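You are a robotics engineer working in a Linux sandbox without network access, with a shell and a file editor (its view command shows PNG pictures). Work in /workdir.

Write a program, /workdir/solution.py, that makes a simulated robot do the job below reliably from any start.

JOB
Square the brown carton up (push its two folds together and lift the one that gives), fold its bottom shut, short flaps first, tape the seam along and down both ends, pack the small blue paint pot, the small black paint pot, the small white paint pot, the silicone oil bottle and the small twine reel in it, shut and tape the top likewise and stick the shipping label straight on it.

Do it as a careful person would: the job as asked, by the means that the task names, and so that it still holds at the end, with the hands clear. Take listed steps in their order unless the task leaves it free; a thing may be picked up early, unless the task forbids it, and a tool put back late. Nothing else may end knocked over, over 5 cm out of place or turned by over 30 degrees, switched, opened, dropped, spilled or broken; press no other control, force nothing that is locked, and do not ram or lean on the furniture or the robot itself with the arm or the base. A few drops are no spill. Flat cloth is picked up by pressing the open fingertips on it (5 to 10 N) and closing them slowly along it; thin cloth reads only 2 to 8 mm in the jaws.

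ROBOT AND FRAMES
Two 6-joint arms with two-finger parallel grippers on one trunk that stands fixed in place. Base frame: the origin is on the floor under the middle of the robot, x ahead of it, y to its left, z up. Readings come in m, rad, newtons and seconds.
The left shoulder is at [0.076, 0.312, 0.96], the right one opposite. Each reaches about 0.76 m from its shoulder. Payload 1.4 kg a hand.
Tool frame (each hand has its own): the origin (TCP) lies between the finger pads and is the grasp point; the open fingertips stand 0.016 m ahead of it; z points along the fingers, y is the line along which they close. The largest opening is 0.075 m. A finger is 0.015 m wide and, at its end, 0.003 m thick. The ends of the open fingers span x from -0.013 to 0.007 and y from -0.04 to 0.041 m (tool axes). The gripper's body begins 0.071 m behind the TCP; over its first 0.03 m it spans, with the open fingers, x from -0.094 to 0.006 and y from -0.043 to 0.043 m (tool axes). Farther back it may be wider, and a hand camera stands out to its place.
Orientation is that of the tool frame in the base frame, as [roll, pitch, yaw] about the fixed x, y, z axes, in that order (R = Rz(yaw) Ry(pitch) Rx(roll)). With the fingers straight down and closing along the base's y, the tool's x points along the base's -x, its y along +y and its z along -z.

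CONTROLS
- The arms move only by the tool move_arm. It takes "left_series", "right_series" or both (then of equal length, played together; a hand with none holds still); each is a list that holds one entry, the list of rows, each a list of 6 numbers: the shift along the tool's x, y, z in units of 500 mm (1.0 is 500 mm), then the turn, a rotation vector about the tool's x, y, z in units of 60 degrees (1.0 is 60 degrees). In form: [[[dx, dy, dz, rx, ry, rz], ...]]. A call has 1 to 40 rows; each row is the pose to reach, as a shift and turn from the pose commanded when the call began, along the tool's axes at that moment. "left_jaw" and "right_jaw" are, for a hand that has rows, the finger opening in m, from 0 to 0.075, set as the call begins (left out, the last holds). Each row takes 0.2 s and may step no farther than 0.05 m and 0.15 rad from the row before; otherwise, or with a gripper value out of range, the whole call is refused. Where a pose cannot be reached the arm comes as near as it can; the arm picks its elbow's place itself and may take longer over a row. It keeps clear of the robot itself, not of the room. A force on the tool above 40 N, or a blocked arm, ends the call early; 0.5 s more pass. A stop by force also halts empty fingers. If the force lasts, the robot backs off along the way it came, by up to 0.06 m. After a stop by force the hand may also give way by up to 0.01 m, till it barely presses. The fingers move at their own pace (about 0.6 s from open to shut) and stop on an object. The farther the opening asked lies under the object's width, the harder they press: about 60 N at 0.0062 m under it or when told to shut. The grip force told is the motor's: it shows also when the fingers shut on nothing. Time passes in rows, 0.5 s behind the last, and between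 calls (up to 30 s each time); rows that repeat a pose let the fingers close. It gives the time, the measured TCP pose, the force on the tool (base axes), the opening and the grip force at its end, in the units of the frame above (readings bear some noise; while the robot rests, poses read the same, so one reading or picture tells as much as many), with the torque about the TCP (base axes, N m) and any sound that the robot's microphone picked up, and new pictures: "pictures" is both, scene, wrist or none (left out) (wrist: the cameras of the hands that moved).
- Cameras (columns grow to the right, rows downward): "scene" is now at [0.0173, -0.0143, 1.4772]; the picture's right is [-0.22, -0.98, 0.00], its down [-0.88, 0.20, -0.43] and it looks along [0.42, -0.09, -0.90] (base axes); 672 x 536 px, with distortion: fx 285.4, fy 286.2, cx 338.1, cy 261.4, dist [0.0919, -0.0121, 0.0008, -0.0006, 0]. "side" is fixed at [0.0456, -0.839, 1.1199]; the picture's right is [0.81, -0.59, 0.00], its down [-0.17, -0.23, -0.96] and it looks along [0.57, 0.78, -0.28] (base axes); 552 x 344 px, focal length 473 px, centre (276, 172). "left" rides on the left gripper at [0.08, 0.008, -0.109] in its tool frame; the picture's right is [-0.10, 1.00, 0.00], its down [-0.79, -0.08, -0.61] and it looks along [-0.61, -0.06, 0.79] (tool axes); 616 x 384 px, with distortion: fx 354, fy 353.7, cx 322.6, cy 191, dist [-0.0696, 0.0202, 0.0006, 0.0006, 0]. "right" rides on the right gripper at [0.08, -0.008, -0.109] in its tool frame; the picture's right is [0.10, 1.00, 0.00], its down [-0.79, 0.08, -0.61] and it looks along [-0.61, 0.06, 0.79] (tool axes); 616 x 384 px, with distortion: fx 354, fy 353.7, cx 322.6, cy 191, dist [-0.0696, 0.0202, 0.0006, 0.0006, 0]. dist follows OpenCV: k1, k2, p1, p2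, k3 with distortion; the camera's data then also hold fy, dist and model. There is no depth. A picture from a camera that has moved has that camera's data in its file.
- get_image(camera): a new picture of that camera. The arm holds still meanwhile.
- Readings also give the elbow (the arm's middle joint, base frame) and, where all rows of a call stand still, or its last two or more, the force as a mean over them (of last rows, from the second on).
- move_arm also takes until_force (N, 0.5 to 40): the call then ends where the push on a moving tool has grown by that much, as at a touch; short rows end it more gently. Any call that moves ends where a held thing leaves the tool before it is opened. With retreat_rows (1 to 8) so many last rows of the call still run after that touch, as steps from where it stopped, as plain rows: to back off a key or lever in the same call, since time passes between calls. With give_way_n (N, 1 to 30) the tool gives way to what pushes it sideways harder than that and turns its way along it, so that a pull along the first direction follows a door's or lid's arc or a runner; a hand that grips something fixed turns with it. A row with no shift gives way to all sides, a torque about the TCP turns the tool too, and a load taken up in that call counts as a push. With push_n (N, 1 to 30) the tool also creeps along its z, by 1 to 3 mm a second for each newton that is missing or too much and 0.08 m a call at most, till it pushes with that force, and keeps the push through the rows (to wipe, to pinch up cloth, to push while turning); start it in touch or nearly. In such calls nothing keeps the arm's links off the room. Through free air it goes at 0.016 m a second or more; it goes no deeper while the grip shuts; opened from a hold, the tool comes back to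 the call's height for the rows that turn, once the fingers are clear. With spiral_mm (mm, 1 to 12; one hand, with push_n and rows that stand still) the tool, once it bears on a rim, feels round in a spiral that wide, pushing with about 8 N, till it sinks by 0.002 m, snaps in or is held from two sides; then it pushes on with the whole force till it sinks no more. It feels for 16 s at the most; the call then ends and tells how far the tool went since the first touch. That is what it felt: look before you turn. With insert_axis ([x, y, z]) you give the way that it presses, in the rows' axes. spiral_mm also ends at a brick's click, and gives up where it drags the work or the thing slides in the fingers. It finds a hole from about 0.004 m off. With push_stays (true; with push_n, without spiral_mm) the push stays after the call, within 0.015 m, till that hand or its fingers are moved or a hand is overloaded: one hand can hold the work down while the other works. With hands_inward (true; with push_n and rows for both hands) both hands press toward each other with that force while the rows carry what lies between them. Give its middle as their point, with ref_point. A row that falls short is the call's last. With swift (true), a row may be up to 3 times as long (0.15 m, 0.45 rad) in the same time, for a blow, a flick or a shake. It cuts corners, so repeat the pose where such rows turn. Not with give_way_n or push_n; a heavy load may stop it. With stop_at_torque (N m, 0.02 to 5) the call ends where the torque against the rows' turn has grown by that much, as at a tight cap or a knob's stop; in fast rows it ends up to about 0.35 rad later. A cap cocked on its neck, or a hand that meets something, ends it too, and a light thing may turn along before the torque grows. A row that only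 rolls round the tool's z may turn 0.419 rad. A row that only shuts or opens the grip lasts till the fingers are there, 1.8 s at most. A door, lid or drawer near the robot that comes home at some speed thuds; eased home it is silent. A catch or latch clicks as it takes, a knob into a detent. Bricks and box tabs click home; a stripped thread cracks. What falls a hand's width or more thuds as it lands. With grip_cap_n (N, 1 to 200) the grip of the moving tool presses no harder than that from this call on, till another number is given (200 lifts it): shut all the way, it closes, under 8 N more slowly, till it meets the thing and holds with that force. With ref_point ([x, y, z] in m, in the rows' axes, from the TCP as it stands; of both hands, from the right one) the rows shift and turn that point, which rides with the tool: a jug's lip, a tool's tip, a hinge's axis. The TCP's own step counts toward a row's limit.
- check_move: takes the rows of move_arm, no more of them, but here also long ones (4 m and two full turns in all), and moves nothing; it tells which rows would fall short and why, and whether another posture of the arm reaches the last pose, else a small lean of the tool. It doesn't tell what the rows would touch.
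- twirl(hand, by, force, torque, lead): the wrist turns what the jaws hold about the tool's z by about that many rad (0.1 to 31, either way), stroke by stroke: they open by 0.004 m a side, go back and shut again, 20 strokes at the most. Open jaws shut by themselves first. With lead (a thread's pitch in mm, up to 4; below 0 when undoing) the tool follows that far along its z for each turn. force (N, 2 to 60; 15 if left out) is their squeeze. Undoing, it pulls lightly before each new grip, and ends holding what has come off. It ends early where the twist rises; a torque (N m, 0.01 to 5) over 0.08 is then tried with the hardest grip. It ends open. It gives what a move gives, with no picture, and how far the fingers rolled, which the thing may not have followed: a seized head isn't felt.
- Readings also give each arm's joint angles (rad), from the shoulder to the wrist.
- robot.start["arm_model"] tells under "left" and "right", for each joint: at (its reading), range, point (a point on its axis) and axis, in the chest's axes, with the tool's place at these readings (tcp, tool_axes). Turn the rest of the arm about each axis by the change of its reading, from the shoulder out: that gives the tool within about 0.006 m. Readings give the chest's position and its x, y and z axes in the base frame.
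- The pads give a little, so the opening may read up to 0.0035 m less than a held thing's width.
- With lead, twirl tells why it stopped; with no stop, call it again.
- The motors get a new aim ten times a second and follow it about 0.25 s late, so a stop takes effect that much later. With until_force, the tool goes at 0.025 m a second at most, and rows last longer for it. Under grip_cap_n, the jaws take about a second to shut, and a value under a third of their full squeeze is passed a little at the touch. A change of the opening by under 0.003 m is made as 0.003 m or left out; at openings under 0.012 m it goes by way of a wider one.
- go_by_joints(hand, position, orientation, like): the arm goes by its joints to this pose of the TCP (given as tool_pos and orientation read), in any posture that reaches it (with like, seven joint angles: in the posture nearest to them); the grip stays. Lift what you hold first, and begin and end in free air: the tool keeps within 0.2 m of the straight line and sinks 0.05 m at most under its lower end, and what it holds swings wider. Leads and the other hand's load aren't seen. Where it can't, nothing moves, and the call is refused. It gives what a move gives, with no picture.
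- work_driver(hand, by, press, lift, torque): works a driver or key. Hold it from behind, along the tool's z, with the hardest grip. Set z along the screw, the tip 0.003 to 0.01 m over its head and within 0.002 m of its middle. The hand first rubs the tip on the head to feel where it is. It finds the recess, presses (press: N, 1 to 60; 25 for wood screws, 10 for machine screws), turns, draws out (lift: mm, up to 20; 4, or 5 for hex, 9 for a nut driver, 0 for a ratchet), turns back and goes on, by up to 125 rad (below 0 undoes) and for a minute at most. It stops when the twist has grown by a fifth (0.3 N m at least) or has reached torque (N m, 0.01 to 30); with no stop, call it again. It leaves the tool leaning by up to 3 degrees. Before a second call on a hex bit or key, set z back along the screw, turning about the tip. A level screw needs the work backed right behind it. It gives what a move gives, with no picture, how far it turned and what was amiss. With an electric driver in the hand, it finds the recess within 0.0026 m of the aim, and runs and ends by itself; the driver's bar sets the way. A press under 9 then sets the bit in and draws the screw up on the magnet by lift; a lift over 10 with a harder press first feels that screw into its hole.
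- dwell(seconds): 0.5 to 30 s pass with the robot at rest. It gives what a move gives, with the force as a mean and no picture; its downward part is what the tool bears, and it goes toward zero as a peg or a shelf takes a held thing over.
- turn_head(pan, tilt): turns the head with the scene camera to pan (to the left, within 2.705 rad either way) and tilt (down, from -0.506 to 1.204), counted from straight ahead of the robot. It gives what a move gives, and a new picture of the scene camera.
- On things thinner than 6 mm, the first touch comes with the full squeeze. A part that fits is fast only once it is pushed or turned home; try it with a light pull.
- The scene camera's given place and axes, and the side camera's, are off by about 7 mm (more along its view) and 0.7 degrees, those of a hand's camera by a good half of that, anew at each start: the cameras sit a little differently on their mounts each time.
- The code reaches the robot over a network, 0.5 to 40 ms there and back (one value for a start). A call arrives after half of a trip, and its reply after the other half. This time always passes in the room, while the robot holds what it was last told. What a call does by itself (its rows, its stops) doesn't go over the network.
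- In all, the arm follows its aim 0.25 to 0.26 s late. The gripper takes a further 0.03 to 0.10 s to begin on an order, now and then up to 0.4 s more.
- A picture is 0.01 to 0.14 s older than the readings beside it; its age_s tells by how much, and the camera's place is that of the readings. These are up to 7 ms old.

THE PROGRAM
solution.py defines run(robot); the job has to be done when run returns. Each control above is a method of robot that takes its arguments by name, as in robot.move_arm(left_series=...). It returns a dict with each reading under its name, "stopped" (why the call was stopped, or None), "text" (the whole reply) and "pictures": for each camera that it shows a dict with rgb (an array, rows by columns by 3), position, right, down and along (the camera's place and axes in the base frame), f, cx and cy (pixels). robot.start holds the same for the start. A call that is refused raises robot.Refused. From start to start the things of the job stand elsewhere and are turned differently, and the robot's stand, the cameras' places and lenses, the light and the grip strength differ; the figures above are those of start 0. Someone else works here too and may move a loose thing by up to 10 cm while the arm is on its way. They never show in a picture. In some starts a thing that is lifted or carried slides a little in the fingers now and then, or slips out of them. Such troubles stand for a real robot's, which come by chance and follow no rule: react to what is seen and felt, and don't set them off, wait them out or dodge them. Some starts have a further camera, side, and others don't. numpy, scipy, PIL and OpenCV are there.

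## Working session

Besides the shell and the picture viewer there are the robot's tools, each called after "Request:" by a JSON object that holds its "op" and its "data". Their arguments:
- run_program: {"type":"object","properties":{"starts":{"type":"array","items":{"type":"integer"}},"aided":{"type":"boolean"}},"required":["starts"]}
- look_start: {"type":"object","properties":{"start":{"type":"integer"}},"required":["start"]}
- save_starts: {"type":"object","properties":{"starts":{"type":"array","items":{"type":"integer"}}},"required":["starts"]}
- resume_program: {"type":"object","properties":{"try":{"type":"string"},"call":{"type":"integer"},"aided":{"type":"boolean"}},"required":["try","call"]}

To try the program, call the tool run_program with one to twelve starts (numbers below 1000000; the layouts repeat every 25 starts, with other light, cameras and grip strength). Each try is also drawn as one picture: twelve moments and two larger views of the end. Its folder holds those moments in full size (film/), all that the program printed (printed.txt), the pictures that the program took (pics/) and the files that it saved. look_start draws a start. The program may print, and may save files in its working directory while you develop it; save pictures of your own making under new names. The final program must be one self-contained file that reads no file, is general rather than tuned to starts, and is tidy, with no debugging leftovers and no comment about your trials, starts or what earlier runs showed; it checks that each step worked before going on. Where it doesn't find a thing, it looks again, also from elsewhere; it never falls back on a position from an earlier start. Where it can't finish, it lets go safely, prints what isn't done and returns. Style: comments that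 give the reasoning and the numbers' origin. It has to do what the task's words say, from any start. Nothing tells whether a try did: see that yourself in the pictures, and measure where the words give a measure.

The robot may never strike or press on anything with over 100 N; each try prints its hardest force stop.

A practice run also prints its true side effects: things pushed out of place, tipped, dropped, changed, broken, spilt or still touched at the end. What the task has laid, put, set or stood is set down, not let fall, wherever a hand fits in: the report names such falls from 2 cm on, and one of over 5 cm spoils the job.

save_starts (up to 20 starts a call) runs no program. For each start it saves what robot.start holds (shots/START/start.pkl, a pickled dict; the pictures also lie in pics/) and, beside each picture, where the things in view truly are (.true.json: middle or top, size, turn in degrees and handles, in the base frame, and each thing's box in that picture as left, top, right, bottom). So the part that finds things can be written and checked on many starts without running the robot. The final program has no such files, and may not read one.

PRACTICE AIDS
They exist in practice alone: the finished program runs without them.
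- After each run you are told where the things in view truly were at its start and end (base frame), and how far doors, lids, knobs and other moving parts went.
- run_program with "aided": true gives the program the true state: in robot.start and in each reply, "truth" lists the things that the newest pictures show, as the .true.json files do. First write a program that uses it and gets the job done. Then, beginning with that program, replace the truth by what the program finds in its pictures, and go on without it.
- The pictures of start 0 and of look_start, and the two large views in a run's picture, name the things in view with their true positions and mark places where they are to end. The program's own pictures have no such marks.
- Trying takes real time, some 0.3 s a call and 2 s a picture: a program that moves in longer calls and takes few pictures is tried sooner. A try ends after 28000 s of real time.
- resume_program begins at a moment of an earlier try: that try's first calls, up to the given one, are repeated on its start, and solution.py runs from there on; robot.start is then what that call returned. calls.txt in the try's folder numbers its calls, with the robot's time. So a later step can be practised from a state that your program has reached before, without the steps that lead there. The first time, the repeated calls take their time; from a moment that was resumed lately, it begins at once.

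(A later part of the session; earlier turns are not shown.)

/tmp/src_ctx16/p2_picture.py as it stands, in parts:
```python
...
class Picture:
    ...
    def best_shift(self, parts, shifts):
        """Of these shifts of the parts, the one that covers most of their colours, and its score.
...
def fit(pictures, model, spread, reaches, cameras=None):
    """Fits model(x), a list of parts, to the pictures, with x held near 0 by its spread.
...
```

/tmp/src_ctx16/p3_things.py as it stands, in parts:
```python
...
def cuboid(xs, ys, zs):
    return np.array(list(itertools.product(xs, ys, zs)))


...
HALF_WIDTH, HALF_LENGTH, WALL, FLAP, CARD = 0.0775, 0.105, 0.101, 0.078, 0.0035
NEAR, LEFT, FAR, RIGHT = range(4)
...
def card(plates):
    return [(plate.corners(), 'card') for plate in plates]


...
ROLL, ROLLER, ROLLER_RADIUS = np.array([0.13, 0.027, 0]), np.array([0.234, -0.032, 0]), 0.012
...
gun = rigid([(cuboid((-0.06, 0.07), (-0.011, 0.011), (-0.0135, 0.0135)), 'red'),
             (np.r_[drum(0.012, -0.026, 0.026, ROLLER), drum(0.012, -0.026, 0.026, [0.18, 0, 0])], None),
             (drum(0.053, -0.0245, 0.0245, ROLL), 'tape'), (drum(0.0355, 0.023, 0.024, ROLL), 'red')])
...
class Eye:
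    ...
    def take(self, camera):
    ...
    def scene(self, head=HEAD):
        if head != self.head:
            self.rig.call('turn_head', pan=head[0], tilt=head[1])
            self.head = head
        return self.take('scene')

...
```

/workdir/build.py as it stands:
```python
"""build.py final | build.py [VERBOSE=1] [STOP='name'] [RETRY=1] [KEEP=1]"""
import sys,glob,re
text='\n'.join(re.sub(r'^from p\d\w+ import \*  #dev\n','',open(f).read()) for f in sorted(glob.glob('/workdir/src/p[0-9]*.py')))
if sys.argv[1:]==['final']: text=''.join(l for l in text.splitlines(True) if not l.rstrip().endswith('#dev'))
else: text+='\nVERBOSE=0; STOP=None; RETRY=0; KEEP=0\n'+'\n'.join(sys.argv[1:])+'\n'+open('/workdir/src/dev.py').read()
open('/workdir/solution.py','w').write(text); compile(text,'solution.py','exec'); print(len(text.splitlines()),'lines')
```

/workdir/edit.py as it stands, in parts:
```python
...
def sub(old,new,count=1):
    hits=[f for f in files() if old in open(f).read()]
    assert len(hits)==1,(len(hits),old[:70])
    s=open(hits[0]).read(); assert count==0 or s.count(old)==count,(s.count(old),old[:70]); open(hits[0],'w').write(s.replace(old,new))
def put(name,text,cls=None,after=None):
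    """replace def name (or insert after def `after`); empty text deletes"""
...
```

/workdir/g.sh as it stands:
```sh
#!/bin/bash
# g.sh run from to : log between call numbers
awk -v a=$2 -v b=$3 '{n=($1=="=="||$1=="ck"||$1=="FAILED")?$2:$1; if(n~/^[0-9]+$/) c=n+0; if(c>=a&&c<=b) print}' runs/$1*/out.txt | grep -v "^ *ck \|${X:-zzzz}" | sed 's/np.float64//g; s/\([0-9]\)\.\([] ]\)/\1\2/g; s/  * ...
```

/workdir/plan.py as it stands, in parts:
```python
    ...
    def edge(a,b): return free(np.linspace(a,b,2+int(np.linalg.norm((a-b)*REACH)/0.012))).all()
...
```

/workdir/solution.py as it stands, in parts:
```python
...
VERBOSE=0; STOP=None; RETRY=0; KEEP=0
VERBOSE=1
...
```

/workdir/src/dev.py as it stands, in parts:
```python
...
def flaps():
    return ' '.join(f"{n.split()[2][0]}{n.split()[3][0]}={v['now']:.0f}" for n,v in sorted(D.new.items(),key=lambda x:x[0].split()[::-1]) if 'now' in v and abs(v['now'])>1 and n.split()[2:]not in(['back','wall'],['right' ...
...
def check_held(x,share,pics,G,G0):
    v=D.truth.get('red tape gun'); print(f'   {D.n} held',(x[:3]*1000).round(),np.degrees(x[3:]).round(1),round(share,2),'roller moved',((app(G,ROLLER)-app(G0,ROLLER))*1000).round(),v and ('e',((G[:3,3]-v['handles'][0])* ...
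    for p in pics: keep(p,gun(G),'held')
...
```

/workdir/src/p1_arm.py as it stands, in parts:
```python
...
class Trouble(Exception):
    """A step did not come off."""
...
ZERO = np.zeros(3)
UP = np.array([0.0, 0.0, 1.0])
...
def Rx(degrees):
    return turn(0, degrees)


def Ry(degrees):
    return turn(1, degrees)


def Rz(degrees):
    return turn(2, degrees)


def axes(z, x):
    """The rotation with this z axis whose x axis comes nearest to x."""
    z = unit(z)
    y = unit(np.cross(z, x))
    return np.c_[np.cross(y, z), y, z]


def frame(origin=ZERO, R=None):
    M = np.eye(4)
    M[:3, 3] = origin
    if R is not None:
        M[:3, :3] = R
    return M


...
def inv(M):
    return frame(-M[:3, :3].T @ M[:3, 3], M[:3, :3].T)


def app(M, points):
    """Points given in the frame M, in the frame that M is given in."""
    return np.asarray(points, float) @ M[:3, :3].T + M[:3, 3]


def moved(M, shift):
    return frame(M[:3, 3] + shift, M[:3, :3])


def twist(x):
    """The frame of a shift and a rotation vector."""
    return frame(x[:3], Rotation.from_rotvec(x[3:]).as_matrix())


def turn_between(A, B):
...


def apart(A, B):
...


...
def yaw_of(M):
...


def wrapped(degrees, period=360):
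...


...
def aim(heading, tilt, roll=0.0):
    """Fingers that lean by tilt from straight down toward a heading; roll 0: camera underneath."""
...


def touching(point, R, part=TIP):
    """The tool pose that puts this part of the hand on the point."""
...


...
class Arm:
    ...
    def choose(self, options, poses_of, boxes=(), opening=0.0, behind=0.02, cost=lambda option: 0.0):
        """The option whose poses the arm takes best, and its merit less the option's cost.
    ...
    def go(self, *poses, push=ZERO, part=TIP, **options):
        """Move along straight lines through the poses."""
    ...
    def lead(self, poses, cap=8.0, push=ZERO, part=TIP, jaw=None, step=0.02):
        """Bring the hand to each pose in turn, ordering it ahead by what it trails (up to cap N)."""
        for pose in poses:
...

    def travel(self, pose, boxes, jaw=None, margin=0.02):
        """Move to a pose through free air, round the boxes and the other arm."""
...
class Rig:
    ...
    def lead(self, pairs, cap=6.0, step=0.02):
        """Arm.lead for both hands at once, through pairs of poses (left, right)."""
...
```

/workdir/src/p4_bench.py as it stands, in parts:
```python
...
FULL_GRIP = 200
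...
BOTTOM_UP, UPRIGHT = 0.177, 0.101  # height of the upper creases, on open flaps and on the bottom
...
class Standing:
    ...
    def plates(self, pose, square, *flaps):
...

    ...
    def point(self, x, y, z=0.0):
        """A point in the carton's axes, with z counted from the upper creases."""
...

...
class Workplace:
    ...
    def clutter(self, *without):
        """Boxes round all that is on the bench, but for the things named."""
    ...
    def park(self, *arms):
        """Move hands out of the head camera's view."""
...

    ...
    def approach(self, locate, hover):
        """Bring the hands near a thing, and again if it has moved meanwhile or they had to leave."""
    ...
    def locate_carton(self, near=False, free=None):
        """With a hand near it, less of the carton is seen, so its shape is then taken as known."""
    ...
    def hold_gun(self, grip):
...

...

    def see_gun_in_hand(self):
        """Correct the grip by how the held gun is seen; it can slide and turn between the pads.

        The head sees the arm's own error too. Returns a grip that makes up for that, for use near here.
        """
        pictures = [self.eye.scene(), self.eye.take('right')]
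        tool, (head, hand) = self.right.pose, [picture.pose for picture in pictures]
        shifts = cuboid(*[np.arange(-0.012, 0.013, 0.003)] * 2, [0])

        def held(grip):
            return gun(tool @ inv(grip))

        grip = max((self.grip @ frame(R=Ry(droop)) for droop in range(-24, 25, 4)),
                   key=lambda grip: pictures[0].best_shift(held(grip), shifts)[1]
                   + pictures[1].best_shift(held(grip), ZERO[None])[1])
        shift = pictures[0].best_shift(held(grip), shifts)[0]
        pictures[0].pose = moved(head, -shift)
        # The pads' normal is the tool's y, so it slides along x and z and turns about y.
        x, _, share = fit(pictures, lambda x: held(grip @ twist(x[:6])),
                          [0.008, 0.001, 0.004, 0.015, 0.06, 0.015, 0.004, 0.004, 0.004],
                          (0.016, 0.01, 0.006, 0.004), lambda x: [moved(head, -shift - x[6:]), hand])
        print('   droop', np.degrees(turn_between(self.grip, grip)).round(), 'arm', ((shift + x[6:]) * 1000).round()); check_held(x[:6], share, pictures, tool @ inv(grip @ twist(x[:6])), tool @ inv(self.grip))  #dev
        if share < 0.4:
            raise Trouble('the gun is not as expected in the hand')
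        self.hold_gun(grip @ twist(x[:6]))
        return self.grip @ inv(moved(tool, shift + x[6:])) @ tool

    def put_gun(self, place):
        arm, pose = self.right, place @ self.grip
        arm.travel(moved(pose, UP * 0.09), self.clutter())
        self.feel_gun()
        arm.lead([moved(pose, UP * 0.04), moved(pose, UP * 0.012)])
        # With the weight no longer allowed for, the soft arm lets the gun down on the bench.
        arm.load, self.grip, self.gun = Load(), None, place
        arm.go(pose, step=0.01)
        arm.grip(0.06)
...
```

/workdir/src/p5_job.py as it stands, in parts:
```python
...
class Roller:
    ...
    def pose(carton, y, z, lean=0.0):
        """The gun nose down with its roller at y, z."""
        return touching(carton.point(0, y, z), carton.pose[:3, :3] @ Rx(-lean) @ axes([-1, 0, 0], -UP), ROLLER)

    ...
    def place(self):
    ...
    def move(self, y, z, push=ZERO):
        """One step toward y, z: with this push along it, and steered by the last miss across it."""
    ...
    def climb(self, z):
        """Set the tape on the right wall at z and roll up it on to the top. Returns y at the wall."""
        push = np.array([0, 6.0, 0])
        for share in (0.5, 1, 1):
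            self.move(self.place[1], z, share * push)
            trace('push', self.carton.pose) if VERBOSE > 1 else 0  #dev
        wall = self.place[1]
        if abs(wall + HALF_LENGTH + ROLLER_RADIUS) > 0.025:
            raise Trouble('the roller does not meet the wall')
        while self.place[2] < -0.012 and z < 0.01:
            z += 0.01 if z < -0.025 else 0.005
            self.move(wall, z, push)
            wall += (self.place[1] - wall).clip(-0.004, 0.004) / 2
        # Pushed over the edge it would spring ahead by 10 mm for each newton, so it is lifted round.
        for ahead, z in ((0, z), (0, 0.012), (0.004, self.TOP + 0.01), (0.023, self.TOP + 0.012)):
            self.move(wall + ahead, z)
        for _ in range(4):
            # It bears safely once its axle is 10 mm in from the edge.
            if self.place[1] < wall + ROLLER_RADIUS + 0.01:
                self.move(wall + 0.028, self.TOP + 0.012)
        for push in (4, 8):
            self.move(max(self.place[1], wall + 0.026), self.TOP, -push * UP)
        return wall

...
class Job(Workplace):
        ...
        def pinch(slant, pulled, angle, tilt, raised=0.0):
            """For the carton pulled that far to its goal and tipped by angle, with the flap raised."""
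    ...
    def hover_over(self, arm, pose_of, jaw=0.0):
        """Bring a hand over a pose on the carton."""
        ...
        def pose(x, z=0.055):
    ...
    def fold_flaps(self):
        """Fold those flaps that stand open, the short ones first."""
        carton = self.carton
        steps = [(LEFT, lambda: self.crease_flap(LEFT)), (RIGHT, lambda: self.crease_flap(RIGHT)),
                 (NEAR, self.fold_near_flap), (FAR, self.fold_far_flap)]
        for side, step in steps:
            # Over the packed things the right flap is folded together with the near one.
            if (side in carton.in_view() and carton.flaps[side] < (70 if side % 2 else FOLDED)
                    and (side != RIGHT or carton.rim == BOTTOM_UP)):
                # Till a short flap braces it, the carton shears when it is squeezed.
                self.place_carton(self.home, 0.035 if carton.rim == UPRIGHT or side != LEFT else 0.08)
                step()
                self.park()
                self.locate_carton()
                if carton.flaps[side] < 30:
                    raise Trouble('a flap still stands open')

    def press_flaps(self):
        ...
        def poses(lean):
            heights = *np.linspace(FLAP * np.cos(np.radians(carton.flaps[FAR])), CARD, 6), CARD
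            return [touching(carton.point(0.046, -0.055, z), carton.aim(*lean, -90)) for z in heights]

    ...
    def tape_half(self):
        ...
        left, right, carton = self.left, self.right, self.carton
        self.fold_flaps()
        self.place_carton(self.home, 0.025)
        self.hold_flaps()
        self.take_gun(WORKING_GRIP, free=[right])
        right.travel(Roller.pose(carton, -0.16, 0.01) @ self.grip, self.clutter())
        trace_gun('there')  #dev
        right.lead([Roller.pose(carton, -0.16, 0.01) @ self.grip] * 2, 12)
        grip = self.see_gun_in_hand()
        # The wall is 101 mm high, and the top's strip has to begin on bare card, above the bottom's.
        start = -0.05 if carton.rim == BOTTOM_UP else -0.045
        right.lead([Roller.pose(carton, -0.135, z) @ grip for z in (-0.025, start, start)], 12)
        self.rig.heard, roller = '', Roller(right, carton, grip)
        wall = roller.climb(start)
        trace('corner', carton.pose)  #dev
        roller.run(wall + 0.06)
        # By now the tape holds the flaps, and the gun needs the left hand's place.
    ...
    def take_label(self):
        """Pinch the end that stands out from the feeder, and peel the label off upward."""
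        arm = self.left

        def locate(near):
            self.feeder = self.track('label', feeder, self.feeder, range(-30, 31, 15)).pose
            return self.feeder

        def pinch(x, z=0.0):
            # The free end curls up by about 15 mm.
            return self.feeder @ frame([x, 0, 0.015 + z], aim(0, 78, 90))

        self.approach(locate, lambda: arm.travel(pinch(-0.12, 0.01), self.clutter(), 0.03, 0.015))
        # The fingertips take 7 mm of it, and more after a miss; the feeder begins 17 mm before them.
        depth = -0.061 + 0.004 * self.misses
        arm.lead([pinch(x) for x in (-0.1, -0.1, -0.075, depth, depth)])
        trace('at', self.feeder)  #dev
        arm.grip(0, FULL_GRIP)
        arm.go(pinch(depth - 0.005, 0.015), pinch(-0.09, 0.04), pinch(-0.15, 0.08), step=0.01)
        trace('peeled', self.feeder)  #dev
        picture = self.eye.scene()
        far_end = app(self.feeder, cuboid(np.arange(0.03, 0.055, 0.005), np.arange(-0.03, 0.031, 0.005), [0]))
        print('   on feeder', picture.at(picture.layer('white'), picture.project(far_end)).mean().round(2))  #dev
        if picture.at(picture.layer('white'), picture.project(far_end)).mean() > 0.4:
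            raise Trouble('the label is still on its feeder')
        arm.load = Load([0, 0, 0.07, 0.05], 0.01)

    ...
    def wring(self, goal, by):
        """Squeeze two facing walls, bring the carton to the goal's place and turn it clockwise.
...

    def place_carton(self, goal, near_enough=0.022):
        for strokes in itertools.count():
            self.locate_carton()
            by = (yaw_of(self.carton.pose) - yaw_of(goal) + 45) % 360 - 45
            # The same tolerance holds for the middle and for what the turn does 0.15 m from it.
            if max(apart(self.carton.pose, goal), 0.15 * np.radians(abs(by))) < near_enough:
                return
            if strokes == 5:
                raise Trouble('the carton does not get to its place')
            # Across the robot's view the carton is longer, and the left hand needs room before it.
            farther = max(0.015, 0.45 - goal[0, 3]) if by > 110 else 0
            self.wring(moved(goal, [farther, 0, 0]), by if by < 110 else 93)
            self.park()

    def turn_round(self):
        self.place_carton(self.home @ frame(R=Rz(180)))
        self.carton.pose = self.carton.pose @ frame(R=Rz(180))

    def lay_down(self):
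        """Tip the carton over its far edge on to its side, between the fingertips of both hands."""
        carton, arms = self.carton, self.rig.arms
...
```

View /workdir/runs/120_start59/film.png

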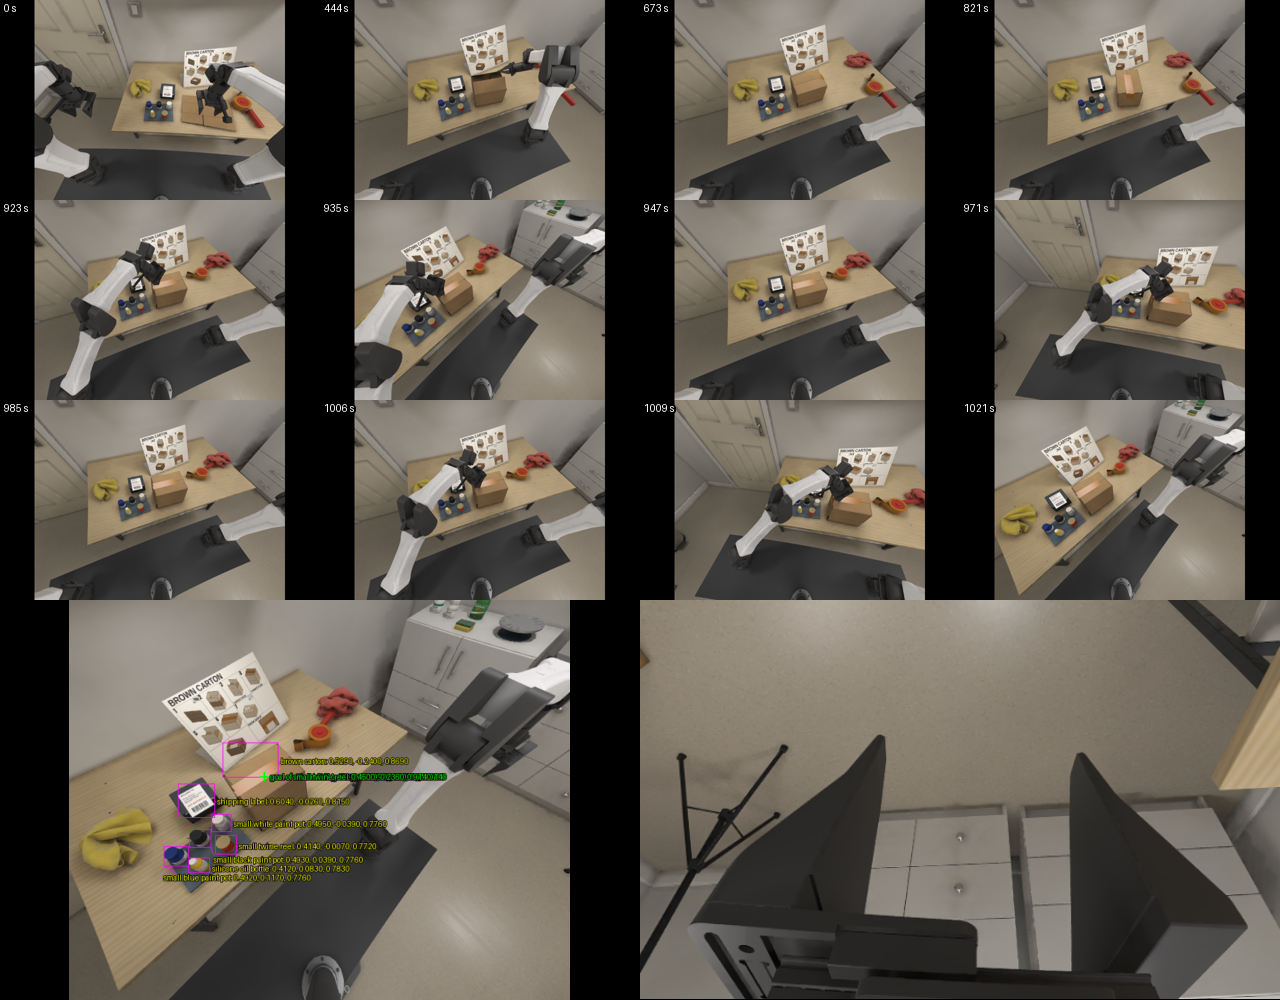

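```bash
cd /workdir && python3 -c "
import cv2,numpy as np
a=cv2.imread('runs/120_start59/pics/673_scene.png'); print(a.shape)
b=cv2.imread('runs/120_start59/film/06_947s.png'); print(b.shape)
c=cv2.imread('runs/120_start59/film/03_821s.png')
cv2.imwrite('v/m.png',np.hstack([cv2.resize(b[120:300,380:620],None,fx=2.6,fy=2.6,interpolation=cv2.INTER_CUBIC),cv2.resize(c[120:300,400:640],None,fx=2.6,fy=2.6,interpolation=cv2.INTER_CUBIC)]))
"; grep -n "56[3-6]" runs/120_start59/calls.txt | cut -c1-200 | head
```

```text
(536, 672, 3)
(400, 640, 3)
363:363 563.5 s move_arm
364:364 564.3 s move_arm
365:365 565.0 s move_arm
366:366 565.8 s move_arm
367:367 566.5 s move_arm
563:563 890.4 s get_image
564:564 890.5 s get_image
565:565 893.0 s move_arm
566:566 893.9 s move_arm
```

View /workdir/v/m.png

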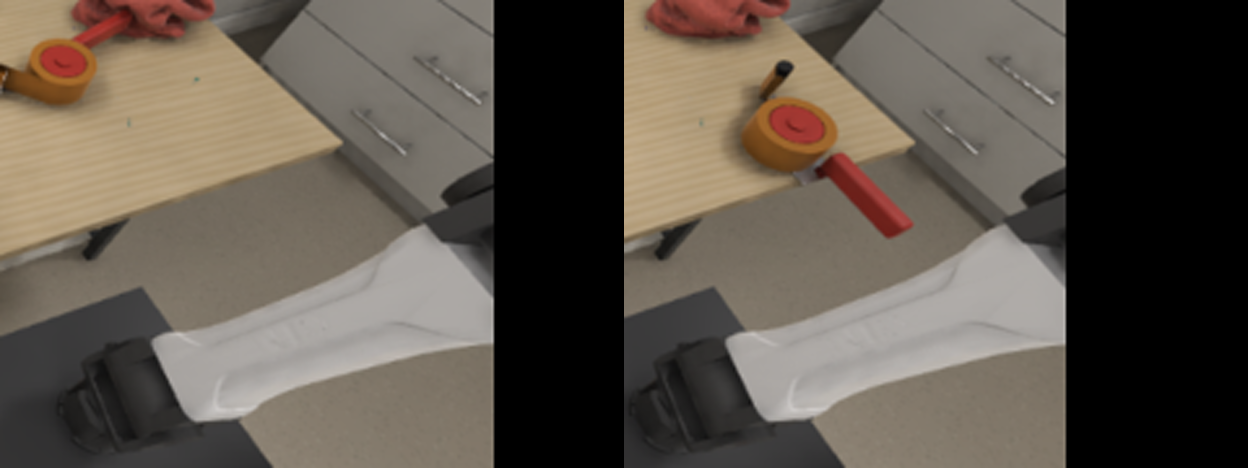

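```bash
cd /workdir && sed -n 60,235p src/p2_picture.py
```

```text
                                           (columns, rows), cv2.CV_32FC1)
        rgb = cv2.remap(rgb, u, v, cv2.INTER_CUBIC, borderMode=cv2.BORDER_REPLICATE)
        self.rgb = rgb  #dev
        self.hidden = (u < 2) | (v < 2) | (u > columns - 3) | (v > rows - 3)
        self.hidden[[0, -1]] = self.hidden[:, [0, -1]] = True
        logs = np.log(cv2.GaussianBlur(rgb.astype(np.float32), (0, 0), 0.6) + 4)
        self.tones = np.dstack([logs[..., :2] - logs[..., 1:], logs.mean(2)])
        self.bench, self.layers = ZERO, {}

    def layer(self, colour):
        """For each pixel how much of it has this colour, from 0 to 1."""
        if colour not in self.layers:
            self.layers[colour] = COLOURS[colour](*np.moveaxis(self.tones - self.bench, 2, 0))
        return self.layers[colour]

    def project(self, points, pose=None):
        seen = app(inv(self.pose if pose is None else pose), points)
        return self.centre + self.focal * seen[..., :2] / seen[..., 2:].clip(0.01)

    def scale(self, parts):
        """Pixels to the metre at the parts."""
        middle = np.concatenate([points for points, _ in parts]).mean(0)
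        return self.focal[0] / np.linalg.norm(middle - self.pose[:3, 3])

    @staticmethod
    def at(image, pixels):
        """The image's values at these (column, row) places, interpolated."""
        return map_coordinates(image, [pixels[..., 1], pixels[..., 0]], float, order=1, mode='nearest')

    def draw(self, solids):
        """For each pixel the number of the last solid that covers it, counted from 1."""
        canvas = np.zeros(self.shape, np.uint8)
        for number, points in enumerate(solids, 1):
            hull = cv2.convexHull((self.project(points).clip(-4000, 4000) * 16).astype(np.int32))
            cv2.fillConvexPoly(canvas, hull, number, shift=4)
        return canvas

    def masks(self, parts):
        """For each colour the pixels in which the parts show it, and the pixels that tell nothing."""
        canvas = self.draw([points for points, _ in parts])
        colours = ['background'] + [colour for _, colour in parts]
        masks = {colour: np.array([c == colour for c in colours])[canvas] for colour in colours[1:]}
        return masks, masks.pop(None, np.zeros(self.shape, bool))

    def hide(self, solids):
        self.hidden |= self.draw(solids) > 0

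    def tones_at(self, points):
        """The tones at those of the points that are in view and well lit."""
        pixels = self.project(points)
        pixels = pixels[self.at(self.hidden, pixels) == 0].round().astype(int)
        tones = self.tones[pixels[:, 1], pixels[:, 0]]
        return tones[tones[:, 2] > 4.3]

    def best_shift(self, parts, shifts):
        """Of these shifts of the parts, the one that covers most of their colours, and its score.

        A rim round the parts counts against them where their colours go on beyond the outline.
        """
        masks, unknown = self.masks(parts)
        masks = {colour: mask.astype(np.uint8) for colour, mask in masks.items() if mask.any()}
        if not masks:
            return shifts[0], 0.0
        rims = {colour: (cv2.dilate(mask, np.ones((11, 11))) - mask) * ~unknown for colour, mask in masks.items()}
        x, y, width, height = cv2.boundingRect(sum(masks.values()) + sum(rims.values()))
        middle = np.concatenate([points for points, _ in parts]).mean(0)
        places = self.project(middle + shifts) - self.project(middle) + [x + width // 2, y + height // 2]
        scores = np.zeros(len(shifts))
        for colour, mask in masks.items():
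            kernel = (mask / mask.sum() - 0.7 * rims[colour] / (rims[colour].sum() + 1))[y:y + height, x:x + width]
            seen = np.where(self.hidden, np.float32(0.25), self.layer(colour))
            scores += self.at(cv2.filter2D(seen, -1, kernel, borderType=cv2.BORDER_CONSTANT), places)
        return shifts[scores.argmax()], scores.max() / len(masks)

    def edges(self, parts, reach):
        """Pairs points on the parts' outlines with the colour edges within reach (m) of them.

        Returns the points as weights on the parts' corners, the outline's normals, the edges'
        pixels, and how many points were in view.
        """
        corners = np.concatenate([points for points, _ in parts])
        pixels, (masks, unknown) = self.project(corners), self.masks(parts)
        hidden = self.hidden | unknown
        reach = int(np.clip(reach * self.scale(parts), 3, 50))
        width = max(2, reach // 4)
        offsets = np.arange(-reach - width, reach + width + 1)
        found, in_view, first = [(np.zeros((0, len(corners))), np.zeros((0, 2)), np.zeros((0, 2)))], 0, 0
        drawn = {colour: cv2.GaussianBlur(mask.astype(np.float32), (0, 0), 1) for colour, mask in masks.items()}
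        for points, colour in parts:
            hull = cv2.convexHull(pixels[first:first + len(points)].astype(np.float32), returnPoints=False)
            begin, end = first + hull[:, 0], first + np.roll(hull[:, 0], -1)
            first += len(points)
            if colour is None:
                continue
            # One point to about 6 mm of outline.
            counts = np.ceil(np.linalg.norm(corners[end] - corners[begin], axis=1) / 0.006).astype(int)
            along = np.concatenate([(np.arange(n) + 0.5) / n for n in counts])[:, None]
            begin, end = np.repeat(begin, counts), np.repeat(end, counts)
            weights = np.eye(len(corners))[begin] * (1 - along) + np.eye(len(corners))[end] * along
            spots, normals = self.project(weights @ corners), (pixels[end] - pixels[begin])[:, ::-1] * [1, -1]
            normals /= np.linalg.norm(normals, axis=1, keepdims=True) + 1e-9
            inside, on, outside = (self.at(drawn[colour], spots + k * normals) for k in (-2, 0, 2))
            free = (inside - outside > 0.6) & (on < 0.85) & (self.at(hidden, spots + 3 * normals) == 0)
            free &= self.at(hidden, spots - 2 * normals) == 0
            if not free.any():
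                continue
            weights, spots, normals = weights[free], spots[free], normals[free]
            in_view += len(spots)
            lines = spots[:, None] + normals[:, None] * offsets[:, None]
            step = np.array([[1.0] * width + [0.0] + [-1.0] * width]) / width
            drop = cv2.filter2D(self.at(self.layer(colour), lines), -1, step)
            drop *= cv2.filter2D(self.at(self.hidden, lines), -1, np.ones_like(step)) < 0.5
            # Of two edges the nearer one is preferred; a parabola gives the place between pixels.
            drop = (drop * (1 - 0.3 * (offsets / reach) ** 2))[:, width:-width]
            peak = drop.argmax(1).clip(1, 2 * reach - 1)
            before, top, after = (drop[np.arange(len(peak)), peak + k] for k in (-1, 0, 1))
            good = (top > 0.4) & (np.minimum(before, after) > 0) & (np.maximum(before, after) <= top)
            shift = peak - reach + 0.5 * (before - after) / np.minimum(before - 2 * top + after, -1e-6)
            found.append((weights[good], normals[good], (spots + normals * shift[:, None])[good]))
        return [np.concatenate(column) for column in zip(*found)] + [in_view]


def fit(pictures, model, spread, reaches, cameras=None):
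    """Fits model(x), a list of parts, to the pictures, with x held near 0 by its spread.

    With cameras(x) the pictures' poses are fitted too. Returns x, its standard deviations, and
    the share of the visible outline that has an edge within 2 pixels or 2 mm.
    """
    spread = np.asarray(spread, float)
    x = np.zeros(len(spread))

    def poses(x):
        return cameras(x) if cameras else [picture.pose for picture in pictures]

    def errors(x):
        corners = np.concatenate([points for points, _ in model(x)])
        return np.concatenate([((picture.project(weights @ corners, pose) - pixels) * normals).sum(1)
                               for picture, pose, (weights, normals, pixels, _)
                               in zip(pictures, poses(x), edges)])

    for reach in reaches:
        edges = [picture.edges(model(x), reach) for picture in pictures]
        # Errors beyond a fifth of the reach count less and less.
        tolerance = np.concatenate([np.full(len(found[0]), np.clip(reach * picture.scale(model(x)) / 5, 0.8, 10))
                                    for picture, found in zip(pictures, edges)])
        for _ in range(3):
            error = errors(x)
            slopes = np.array([(errors(x + d) - error) * 1e3 for d in np.diag(spread * 1e-3)]).T
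            weighted = slopes.T * 0.25 / tolerance ** 2 / (1 + (error / tolerance) ** 2) ** 2
            doubt = np.linalg.inv(weighted @ slopes + np.eye(len(x)))
            x = x - spread * (doubt @ (weighted @ error + x / spread))
        for picture, pose in zip(pictures, poses(x)):
            picture.pose = pose
    near = max(2, 0.002 * min(picture.scale(model(x)) for picture in pictures))
    in_view = sum(found[3] for found in edges)
    return x, spread * np.sqrt(np.diag(doubt)), (np.abs(errors(x)) < near).sum() / max(in_view, 8)


def bench_tones(pictures, on_card=None):
    """The bench's tones in one camera's pictures.

    They lie a known step from the carton's, which are read at the points on_card. Without such
    points they are the commonest tones that have that brown beside them.
    """
    places = np.mgrid[0.38:0.7:0.006, -0.7:0.4:0.006].reshape(2, -1).T
    tones = np.concatenate([picture.tones_at(np.c_[places, np.full(len(places), TABLE)]) for picture in pictures])
    if on_card is None:
        bins = np.arange(-0.15, 0.6, 0.005)
        count = cv2.GaussianBlur(np.histogram2d(tones[:, 0], tones[:, 1], [bins, bins])[0], (0, 0), 2.5)
        i, j = (CARD_TINT / 0.005).round().astype(int)
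        both = count[:-i, :-j] + np.minimum(count[i:, j:], 2 * count[:-i, :-j])
        tint = bins[list(np.unravel_index(both.argmax(), both.shape))] + 0.0025
    else:
        tint = np.median(np.concatenate([picture.tones_at(on_card) for picture in pictures]), axis=0)[:2] - CARD_TINT
    near = np.linalg.norm(tones[:, :2] - tint, axis=1) < 0.04
    return np.median(tones[near], axis=0) if near.any() else ZERO
```

```bash
cd /workdir && W=420 ./g.sh 120_start45 960 1030; W=600 ./g.sh 120_start35 380 450 | cut -c1-700
```

```text
 961 C [0.454 -0.223] 2 [92 49 95 -9 90] 0.99 0.91 0.7 e [8 8] bb=90 lb=90 bt=-6 ft=48 lt=89 rt=98 lw=88
 966 bent 2.7 r [46 -63 160] o24 F[1 2 6]
 970 far r [34 -70 115] o4 F[2 1 14]
 975 left r [10 -64 221] o33 F[0 0 -1]
 977 C [0.453 -0.224] 0 [92 45 95 43 89] 0.98 0.93 0.6 e 
== 977 t1550 (1321s) tape the first half of the top seam
 978 C [0.453 -0.224] -1 [92 41 95 43 89] 0.97 0.93 0.6 e 
 bar lean (20, 55) [0.286 0.136]
 979 C [0.453 -0.224] 0 [92 39 95 42 89] 0.98 0.93 0.6 e 
 981 C [0.453 -0.224] -1 [92 39 95 42 89] 1.00 0.79 0.7 e [9 9] bb=90 lb=90 bt=41 ft=37 lt=88 rt=98 lw=88
 988 bar r [53 -54 117] o0 F[3 1 8]
 990 C [0.453 -0.222] -1 [92 78 95 78 89] 0.98 0.54 0.9 e [9 11] lb=90 bt=74 ft=73 lt=89 rt=98 lw=88
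 998 held 39 l [1 62 113] o44 F[2 0 11] r [46 -56 104] o0 F[1 0 8]
 1001 C [0.453 -0.223] 0 [93 90 90 90 90] 1.00 0.74 0.8 e [9 9] bb=90 fb=90 rb=95 bt=90 ft=90 rt=98
 1002 see tape gun [0.234 -0.755] 5 0.99 0.83 1.4 e 
 1004 see tape gun [0.239 -0.755] 6 0.92 0.88 0.3 e [24 2 0] 0 
 heard 1012 rip, snap
 STOP 1012 ['right'] stopped in row 31 (left hand): the force on the tool passed its limit at 40 N (the reading
Could not tape the first half of the top seam: a move ended early: stopped in row 31 (left hand): the force on the tool passed its limit at 40 N (the readings are from after the stop); the commanded pose is now the measured one.
FAILED 1012 ['tape_half:2024', 'travel:461', 'play:515']
 1019 C [0.456 -0.225] -2 [93 90 87 89 90] 0.91 0.89 0.7 e 
 flaps [60 87 54 90] fb=90 lb=90 bt=53 ft=53 lt=89 lw=88
 1024 C [0.456 -0.226] -2 [93 59 85 52 90] 0.99 0.91 0.7 e 
 bar lean (20, 55) [0.3 0.137]
 1025 C [0.456 -0.225] -2 [93 58 84 51 90] 1.00 0.91 0.6 e 
 1027 C [0.455 -0.224] -2 [93 58 84 51 90] 1.00 0.80 0.7 e [10 9] bb=90 lb=90 bt=53 ft=53 lt=89 rt=98 lw=88
 385 held [0 -0 1] [0.1 1.5 -0.3] 0.53 roller moved [-9 1 1] ('e', array([10., 6., -11]), array([1., 4., -11]))
(1 -1 -132 -55) (1 -1 -135 -55r) (1 -1 -135 -55) (1 -3 -135 -47) (1 1 -135 -32r) (1 1 -134 -21r) (1 2 -134 -15) (1 3 -134 -13) (1 1 -72 7r) Could not tape the second half of the bottom seam: the roller has lost the carton.
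FAILED 397 ['tape_half:2032', 'climb:1537', 'move:1523']
 heard 404 snap
 412 C [0.446 -0.22] 0 [89 90 90 89 90] 0.98 0.89 0.6 e 
 flaps [90 90 90 90] bb=90 fb=90 lb=98 rb=94 lw=88
 417 C [0.445 -0.22] 0 [89 90 90 89 90] 0.98 0.89 0.5 e 
 419 C [0.445 -0.22] 0 [89 90 90 89 90] 0.96 0.82 0.7 e [-3 2] bb=90 fb=90 lb=98 rb=94 lw=88
 425 held 38 l [-1 71 185] o44 F[-1 2 10]
 426 C [0.445 -0.22] 0 [88 90 90 90 90] 0.96 0.80 0.7 e [-3 2] bb=90 fb=90 lb=98 rb=94
 427 UNSURE tape gun [0.227 -0.773] 10 0.81 0.76 5.2 e 
 427 see tape gun [0.234 -0.787] 16 0.98 0.87 1.0 e 
 429 see tape gun [0.231 -0.786] 16 0.81 0.76 0.3 e [3 -2 0] 1 
 droop [0 -4 0] arm [12 -10 1]
 441 held [2 0 2] [0 1.8 -0] 0.55 roller moved [-8 -0 3] ('e', array([8., 5., -10]), array([-1., 3., -10]))
(1 0 -131 -53) (1 -1 -134 -56r) (1 -2 -134 -56) (1 -3 -134 -48) (1 2 -134 -31r) (1 3 -134 -22r) (1 2 -134 -17) (1 2 -133 -12) (0 7 -130 0) (0 0 -133 10) (0 1 -132 24) (0 1 -110 28) (-1 -6 -109 11r) (-1 -1 -116 12) 458 corner l [-1 71 185] o44 F[-0 1 12] r [7 -127 372] o22 F[-0 -2 5]
(-1 1 -117 12) (-1 2 -119 13) (-1 3 -121 14) (-1 3 -122 15) Could not tape the second half of the bottom seam: the roller has lost the carton.
```

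```bash
cd /workdir && W=260 ./g.sh 120_start42 60 150; W=260 ./g.sh 120_start70 255 330
```

```text
 60 C [0.51 -0.237] 3 [2] 0.99 0.71 0.6 e [-14 -5] 0 lw=2
 67 C [0.464 -0.235] -13 [2] 0.96 0.93 0.8 e [-14 -5] 1 
 leans (-70, 42, -90) -0.02 [0.449 0.014] 62 45 90 [0.694 0.016]
 68 C [0.465 -0.235] -14 [2] 0.97 0.93 0.8 e [-13 -5] 0 
 71 C [0.465 -0.236] -14 [2] 0.97 0.93 0.7 e [-13 -6] 0 lw=2
 75 F4 a0 l [-3 105 0] o0 F[3 3 1] r [3 -273 6] o8 F[-2 -10 4]
 76 F12 a0 l [-5 106 -2] o0 F[-0 14 4] r [4 -274 3] o8 F[-4 -15 3]
 77 F12 a12 l [-5 107 -2] o0 F[2 13 4] r [8 -270 34] o7 F[-3 -15 1]
 78 F6 a20 l [-5 107 -1] o0 F[2 7 4] r [7 -264 49] o8 F[-1 -10 1]
 79 F2 a40 l [-5 109 -0] o0 F[-0 3 3] r [12 -235 99] o8 F[0 -6 2]
 82 85 l [-4 110 -1] o0 F[1 2 2] r [3 -116 157] o8 F[4 -3 6]
 83 top l [-4 110 -1] o0 F[1 2 4] r [3 -105 157] o8 F[0 -1 7]
 85 free r [3 -105 157] o8 F[1 -0 8]
 86 over r [-10 -14 115] o8 F[-4 -3 11]
 87 back r [-8 -92 138] o8 F[0 0 -1]
 88 off r [-2 -113 224] o8 F[-0 0 -0]
 90 C [0.456 -0.24] -14 [79] 0.96 0.91 0.7 e [-7 -5] 0 
== 90 t179 (160s) stand it up
 tilt 46 [-0.026 0.024]
 91 C [0.456 -0.24] -14 [79] 0.95 0.91 0.7 e [-7 -5] 0 
 93 C [0.452 -0.239] -14 [79] 0.91 0.65 1.1 e [-11 -4] 0 lw=80
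 99 tip 18 r [-31 -30 226] o3 F[-1 0 -1]
 100 tip 36 r [-30 -23 260] o3 F[-3 0 -1]
 101 tip 45 r [-30 -6 278] o3 F[-2 -1 -1]
 103 up r [171 -6 223] o20 F[-3 -0 -0]
 105 out r [171 -7 290] o60 F[1 -0 1]
 107 UNSURE carton [0.518 -0.221] 7 [80 0 3 3 3] 0.14 0.54 8.9 e 
 107 C [0.551 -0.209] 1 [78 0 1 -4 -1] 0.93 0.92 1.1 e 
== 107 t212 (187s) fold the bottom flaps
 108 C [0.55 -0.21] 1 [76 0 0 -5 -1] 0.93 0.92 1.1 e 
 109 C [0.55 -0.21] 1 [76 0 0 -6 -1] 0.93 0.92 1.0 e 
 112 C [0.55 -0.21] 1 [76 0 1 -6 -0] 0.92 0.91 0.8 e [-12 -2] bb=-9 lw=74
 115 wrung l [9 92 156] o0 F[2 -1 -1] r [9 -87 156] o0 F[2 -2 -0]
 119 UNSURE carton [0.462 -0.237] 7 [76 0 -0 -5 -0] 0.29 0.56 3.2 e 
 119 C [0.472 -0.226] 51 [61 2 1 -9 0] 0.90 0.83 1.2 e 
 120 C [0.472 -0.226] 51 [60 2 -0 -9 0] 0.89 0.83 1.2 e 
 123 C [0.472 -0.227] 50 [60 2 -0 -9 -0] 0.91 0.75 1.1 e [-11 -5] bb=-9 lw=59
 126 wrung l [16 82 169] o0 F[-2 1 1] r [-2 -91 155] o0 F[2 -1 -0]
 136 UNSURE carton [0.464 -0.223] 1 [58 2 -0 -9 1] 0.34 0.53 4.7 e 
 136 C [0.428 -0.22] 50 [60 3 -0 -10 1] 0.88 0.81 1.1 e 
 137 C [0.429 -0.22] 50 [60 3 0 -10 2] 0.87 0.81 1.1 e 
 140 C [0.429 -0.22] 50 [60 3 0 -10 1] 0.87 0.77 1.1 e [-9 -6] bb=-9 rb=1 lw=59
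 143 wrung l [15 80 172] o0 F[-1 1 1] r [-5 -89 156] o0 F[2 -0 -0]
 259 left r [15 -69 289] o33 F[1 0 -0]
 261 C [0.469 -0.208] -7 [89 48 96 42 95] 0.98 0.91 0.8 e 
== 261 t383 (381s) tape the first half of the bottom seam
 262 C [0.469 -0.208] -7 [89 47 96 42 95] 0.98 0.91 0.8 e 
 263 C [0.469 -0.208] -8 [89 46 96 42 95] 0.98 0.91 0.9 e 
 266 C [0.469 -0.208] -7 [89 46 96 42 95] 0.98 0.91 0.8 e [10 10] bb=43 fb=41 lb=97 rb=96 lw=88
 269 wrung l [20 111 146] o0 F[2 5 1] r [16 -117 152] o0 F[-1 -6 -1]
 273 C [0.463 -0.223] 1 [88 44 96 42 95] 1.00 0.94 0.7 e 
 bar lean (20, 55) [0.271 0.153]
 274 C [0.463 -0.223] 1 [88 43 96 42 95] 0.99 0.94 0.7 e 
 276 C [0.462 -0.223] 1 [88 43 96 42 95] 1.00 0.85 0.7 e [11 10] bb=43 fb=41 lb=97 rb=96 lw=88
 STOP 283 ['right'] stopped in row 1 (right hand): the arm was blocked (hand on something outside); the comman
 DEV 283 right 92mm 18deg [-0.01 0.02 0.06 0.23 -0 -0] 1 STOP
Could not tape the first half of the bottom seam: a move ended early: stopped in row 1 (right hand): the arm was blocked (hand on something outside); the commanded pose is now the measured one.
FAILED 283 ['tape_half:2022', 'hold_flaps:1991', 'press_flaps:1971', 'lead:445', 'play:515']
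 290 C [0.443 -0.233] -7 [89 47 96 42 95] 1.00 0.94 0.7 e 
 flaps [48 96 48 95] bb=43 fb=45 lb=97 rb=95 ft=2
 295 C [0.443 -0.233] -7 [89 49 96 48 95] 0.96 0.94 0.6 e 
 296 C [0.443 -0.233] -7 [89 50 96 47 95] 0.97 0.94 0.6 e 
 299 C [0.443 -0.233] -7 [89 50 96 47 95] 0.97 0.94 0.6 e [13 9] bb=43 fb=45 lb=97 rb=95 lw=88
 302 wrung l [19 112 145] o0 F[2 5 -0] r [1 -115 145] o0 F[-2 -6 -0]
 306 C [0.455 -0.222] 0 [88 49 96 46 95] 0.98 0.93 0.6 e 
 bar lean (20, 55) [0.296 0.153]
 307 C [0.455 -0.222] -1 [88 48 96 45 95] 0.97 0.93 0.6 e 
 309 C [0.455 -0.222] -1 [88 48 96 45 95] 1.00 0.82 0.7 e [10 10] bb=43 fb=45 lb=97 rb=95 lw=88
 316 bar r [51 -53 192] o0 F[2 1 8]
 318 SURE carton [0.452 -0.221] -2 [89 78 96 78 95] 0.71 0.60 2.1 e [10 11] bb=72 fb=71 lb=97 rb=95 lw=88
 318 SURE carton [0.463 -0.222] -1 [88 78 96 78 95] 0.73 0.60 1.0 e [21 10] bb=72 fb=71 lb=97 rb=95 lw=88
 320 C [0.458 -0.227] 3 [89 78 96 78 95] 0.86 0.65 1.1 e [17 5] bb=73 fb=72 lb=97 rb=95
 329 held 40 l [2 67 190] o44 F[1 0 12] r [36 -52 177] o0 F[1 0 5]
```

```bash
cd /workdir && cat > /tmp/e.py <<'EOF'
from edit import *
put('see_gun_in_hand', '''
    def see_gun_in_hand(self):
        """Correct the grip by how the held gun is seen; it can slide and turn between the pads.

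        The head sees the arm's own error too. Returns a grip that makes up for that, for use near here.
        """
        pictures = [self.eye.scene(), self.eye.take('right')]
        tool, (head, hand) = self.right.pose, [picture.pose for picture in pictures]
        shifts = cuboid(*[np.arange(-0.012, 0.013, 0.003)] * 2, [0])

        def held(grip):
            return gun(tool @ inv(grip))

        def fitted(grip):
            pictures[0].pose = head
            shift = pictures[0].best_shift(held(grip), shifts)[0]
            pictures[0].pose = moved(head, -shift)
            # The pads' normal is the tool's y, so it slides along x and z and turns about y.
            x, _, share = fit(pictures, lambda x: held(grip @ twist(x[:6])),
                              [0.008, 0.001, 0.004, 0.015, 0.06, 0.015, 0.004, 0.004, 0.004],
                              (0.016, 0.01, 0.006, 0.004), lambda x: [moved(head, -shift - x[6:]), hand])
            print('   droop', np.degrees(turn_between(self.grip, grip)).round(), 'arm', ((shift + x[6:]) * 1000).round()); check_held(x[:6], share, pictures, tool @ inv(grip @ twist(x[:6])), tool @ inv(self.grip))  #dev
            return share, grip @ twist(x[:6]), shift + x[6:]

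        # Its weight turns it by 2.5 degrees in the pads. Another angle has to fit clearly better.
        best = max((self.grip @ frame(R=Ry(droop)) for droop in range(-24, 25, 4)),
                   key=lambda grip: pictures[0].best_shift(held(grip), shifts)[1]
                   + pictures[1].best_shift(held(grip), ZERO[None])[1])
        usual, other = fitted(self.grip @ frame([0, 0, 0.002], Ry(2.5))), fitted(best)
        share, grip, shift = other if other[0] > usual[0] + 0.06 else usual
        if share < 0.4:
            raise Trouble('the gun is not as expected in the hand')
        self.hold_gun(grip)
        return grip @ inv(moved(tool, shift)) @ tool
''')
sub('''        """The gun nose down with its roller at y, z."""
        return touching(carton.point(0, y, z), carton.pose[:3, :3] @ Rx(-lean) @ axes([-1, 0, 0], -UP), ROLLER)''',
'''        """The gun nose down with its roller at y, z; 3 degrees of cant keep its side off the card."""
        R = carton.pose[:3, :3] @ Rx(-lean) @ Ry(-3) @ axes([-1, 0, 0], -UP)
        return touching(carton.point(0, y, z), R, ROLLER)''')
sub('while self.place[2] < -0.012 and z < 0.01:','while self.place[2] < -0.015 and z < 0.01:')
sub('''(0.004, self.TOP + 0.01), (0.023, self.TOP + 0.012)):''','''(0.004, self.TOP + 0.01), (0.027, self.TOP + 0.012)):''')
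sub('''            # It bears safely once its axle is 10 mm in from the edge.
            if self.place[1] < wall + ROLLER_RADIUS + 0.01:
                self.move(wall + 0.028, self.TOP + 0.012)
        for push in (4, 8):
            self.move(max(self.place[1], wall + 0.026), self.TOP, -push * UP)''',
'''            # It bears safely once its axle is 14 mm in from the edge.
            if self.place[1] < wall + ROLLER_RADIUS + 0.014:
                self.move(wall + 0.032, self.TOP + 0.012)
        # The tape draws it back with about 1.5 N.
        self.steering[1] = max(self.steering[1], 1.5)
        for push in (4, 8):
            self.move(max(self.place[1], wall + 0.03), self.TOP, -push * UP)''')
sub('''            # The free end curls up by about 15 mm.
            return self.feeder @ frame([x, 0, 0.015 + z], aim(0, 78, 90))

        self.approach(locate, lambda: arm.travel(pinch(-0.12, 0.01), self.clutter(), 0.03, 0.015))''',
'''            # The free end curls up by as much as 20 mm.
            return self.feeder @ frame([x, 0, 0.01 + z], aim(0, 78, 90))

        self.approach(locate, lambda: arm.travel(pinch(-0.12, 0.025), self.clutter(), 0.055, 0.015))''')
sub('arm.go(pinch(depth - 0.005, 0.015), pinch(-0.09, 0.04), pinch(-0.15, 0.08), step=0.01)','arm.go(pinch(depth - 0.005, 0.02), pinch(-0.09, 0.045), pinch(-0.15, 0.085), step=0.01)')
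sub('''            return [touching(carton.point(0.046, -0.055, z), carton.aim(*lean, -90)) for z in heights]''',
'''            # The near flap's edge does not slide along the fingers, so they follow its arc.
            return [touching(carton.point(np.interp(z, [CARD, 0.02, 0.04], [0.06, 0.055, 0.042]), -0.055, z),
                             carton.aim(*lean, -90)) for z in heights]''')
put('drag', '''
    def drag(self, goal):
        """Draw the carton by its upright right flap, and turn it by up to 30 degrees."""
        arm, carton = self.right, self.carton
        end = frame(goal[:3, 3], Rz(np.clip(wrapped(yaw_of(inv(carton.pose) @ goal), 180), -30, 30)) @ carton.pose[:3, :3])

        def pinching(way, place, up=0.0):
            flap = place @ inv(carton.pose) @ carton.flap(RIGHT, carton.flaps[RIGHT])
            return frame(app(flap, [0, 0, FLAP - 0.018 + up]), flap[:3, :3] @ Rx(way[0]) @ aim(0, 0, way[1]))

        way = arm.choose(itertools.product(range(-50, 51, 10), (-90, 90)),
                         lambda way: [pinching(way, carton.pose, up) for up in (0, 0.06)],
                         carton.plates(carton.pose, carton.square, *carton.flaps)[:3 * RIGHT], 0.06,
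                         cost=lambda way: abs(way[0]) / 1000 - arm.choose([end], lambda end: [pinching(way, end)])[1])[0]
        if VERBOSE: print('   drag', way, np.round(arm.chosen, 3))  #dev
        self.hover_over(arm, lambda: pinching(way, carton.pose, 0.02), 0.06)
        arm.lead([pinching(way, carton.pose, up) for up in (0.025, 0)], 4)
        if not 0.001 < arm.grip(0, FULL_GRIP) < 0.006:
            raise Trouble('the fingers missed the flap')
        arm.go(pinching(way, end), step=0.015)
        arm.lead([pinching(way, end)], 4)
        arm.grip(0.06)
        arm.go(pinching(way, end, 0.06), step=0.02)
        carton.pose = end
''', after='wring')
put('place_carton', '''
    def place_carton(self, goal, near_enough=0.022):
        for strokes in itertools.count():
            self.locate_carton()
            carton = self.carton
            by = (yaw_of(carton.pose) - yaw_of(goal) + 45) % 360 - 45
            # The same tolerance holds for the middle and for what the turn does 0.15 m from it.
            if max(apart(carton.pose, goal), 0.15 * np.radians(abs(by))) < near_enough:
                return
            if strokes == 5:
                raise Trouble('the carton does not get to its place')
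            if carton.rim == BOTTOM_UP and carton.flaps.max() < 70:
                # Till a short flap braces it, the carton shears when it is squeezed.
                self.drag(goal)
            else:
                # Across the robot's view the carton is longer, and the left hand needs room before it.
                farther = max(0.015, 0.45 - goal[0, 3]) if by > 110 else 0
                self.wring(moved(goal, [farther, 0, 0]), by if by < 110 else 93)
            self.park()
''')
sub('''                # Till a short flap braces it, the carton shears when it is squeezed.
                self.place_carton(self.home, 0.035 if carton.rim == UPRIGHT or side != LEFT else 0.08)''',
'''                self.place_carton(self.home, 0.035 if carton.rim == UPRIGHT or side != LEFT else 0.045)''')
EOF
PYTHONPATH=. python /tmp/e.py && python build.py VERBOSE=1 RETRY=1 "STOP=('tape the first half of the bottom seam',)"; grep -n "^==\|ck" runs/120_start42/out.txt | head
```

```text
2626 lines
1:== 0 t0 (0s) find the things
7:   37 see black paint pot [0.429 0.062] 0 1.00 0.88 1.6 e [-11.  -4.] 0 
11:== 37 t79 (72s) make room
16:== 56 t113 (101s) square the carton up
33:    87 back r [ -8. -92. 138.] o8 F[ 0.  0. -1.]
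36:== 90 t179 (160s) stand it up
47:== 107 t212 (187s) fold the bottom flaps
48:   ck 107
69:FAILED 158 ['fold_flaps:1949', 'place_carton:2535', 'place_carton:2303', 'locate_carton:1266', 'track:1238', 'find:1227']
76:FAILED 167 ['take_stock:2431', 'see_flaps:1306', 'locate_carton:1266', 'track:1238', 'find:1227']
```

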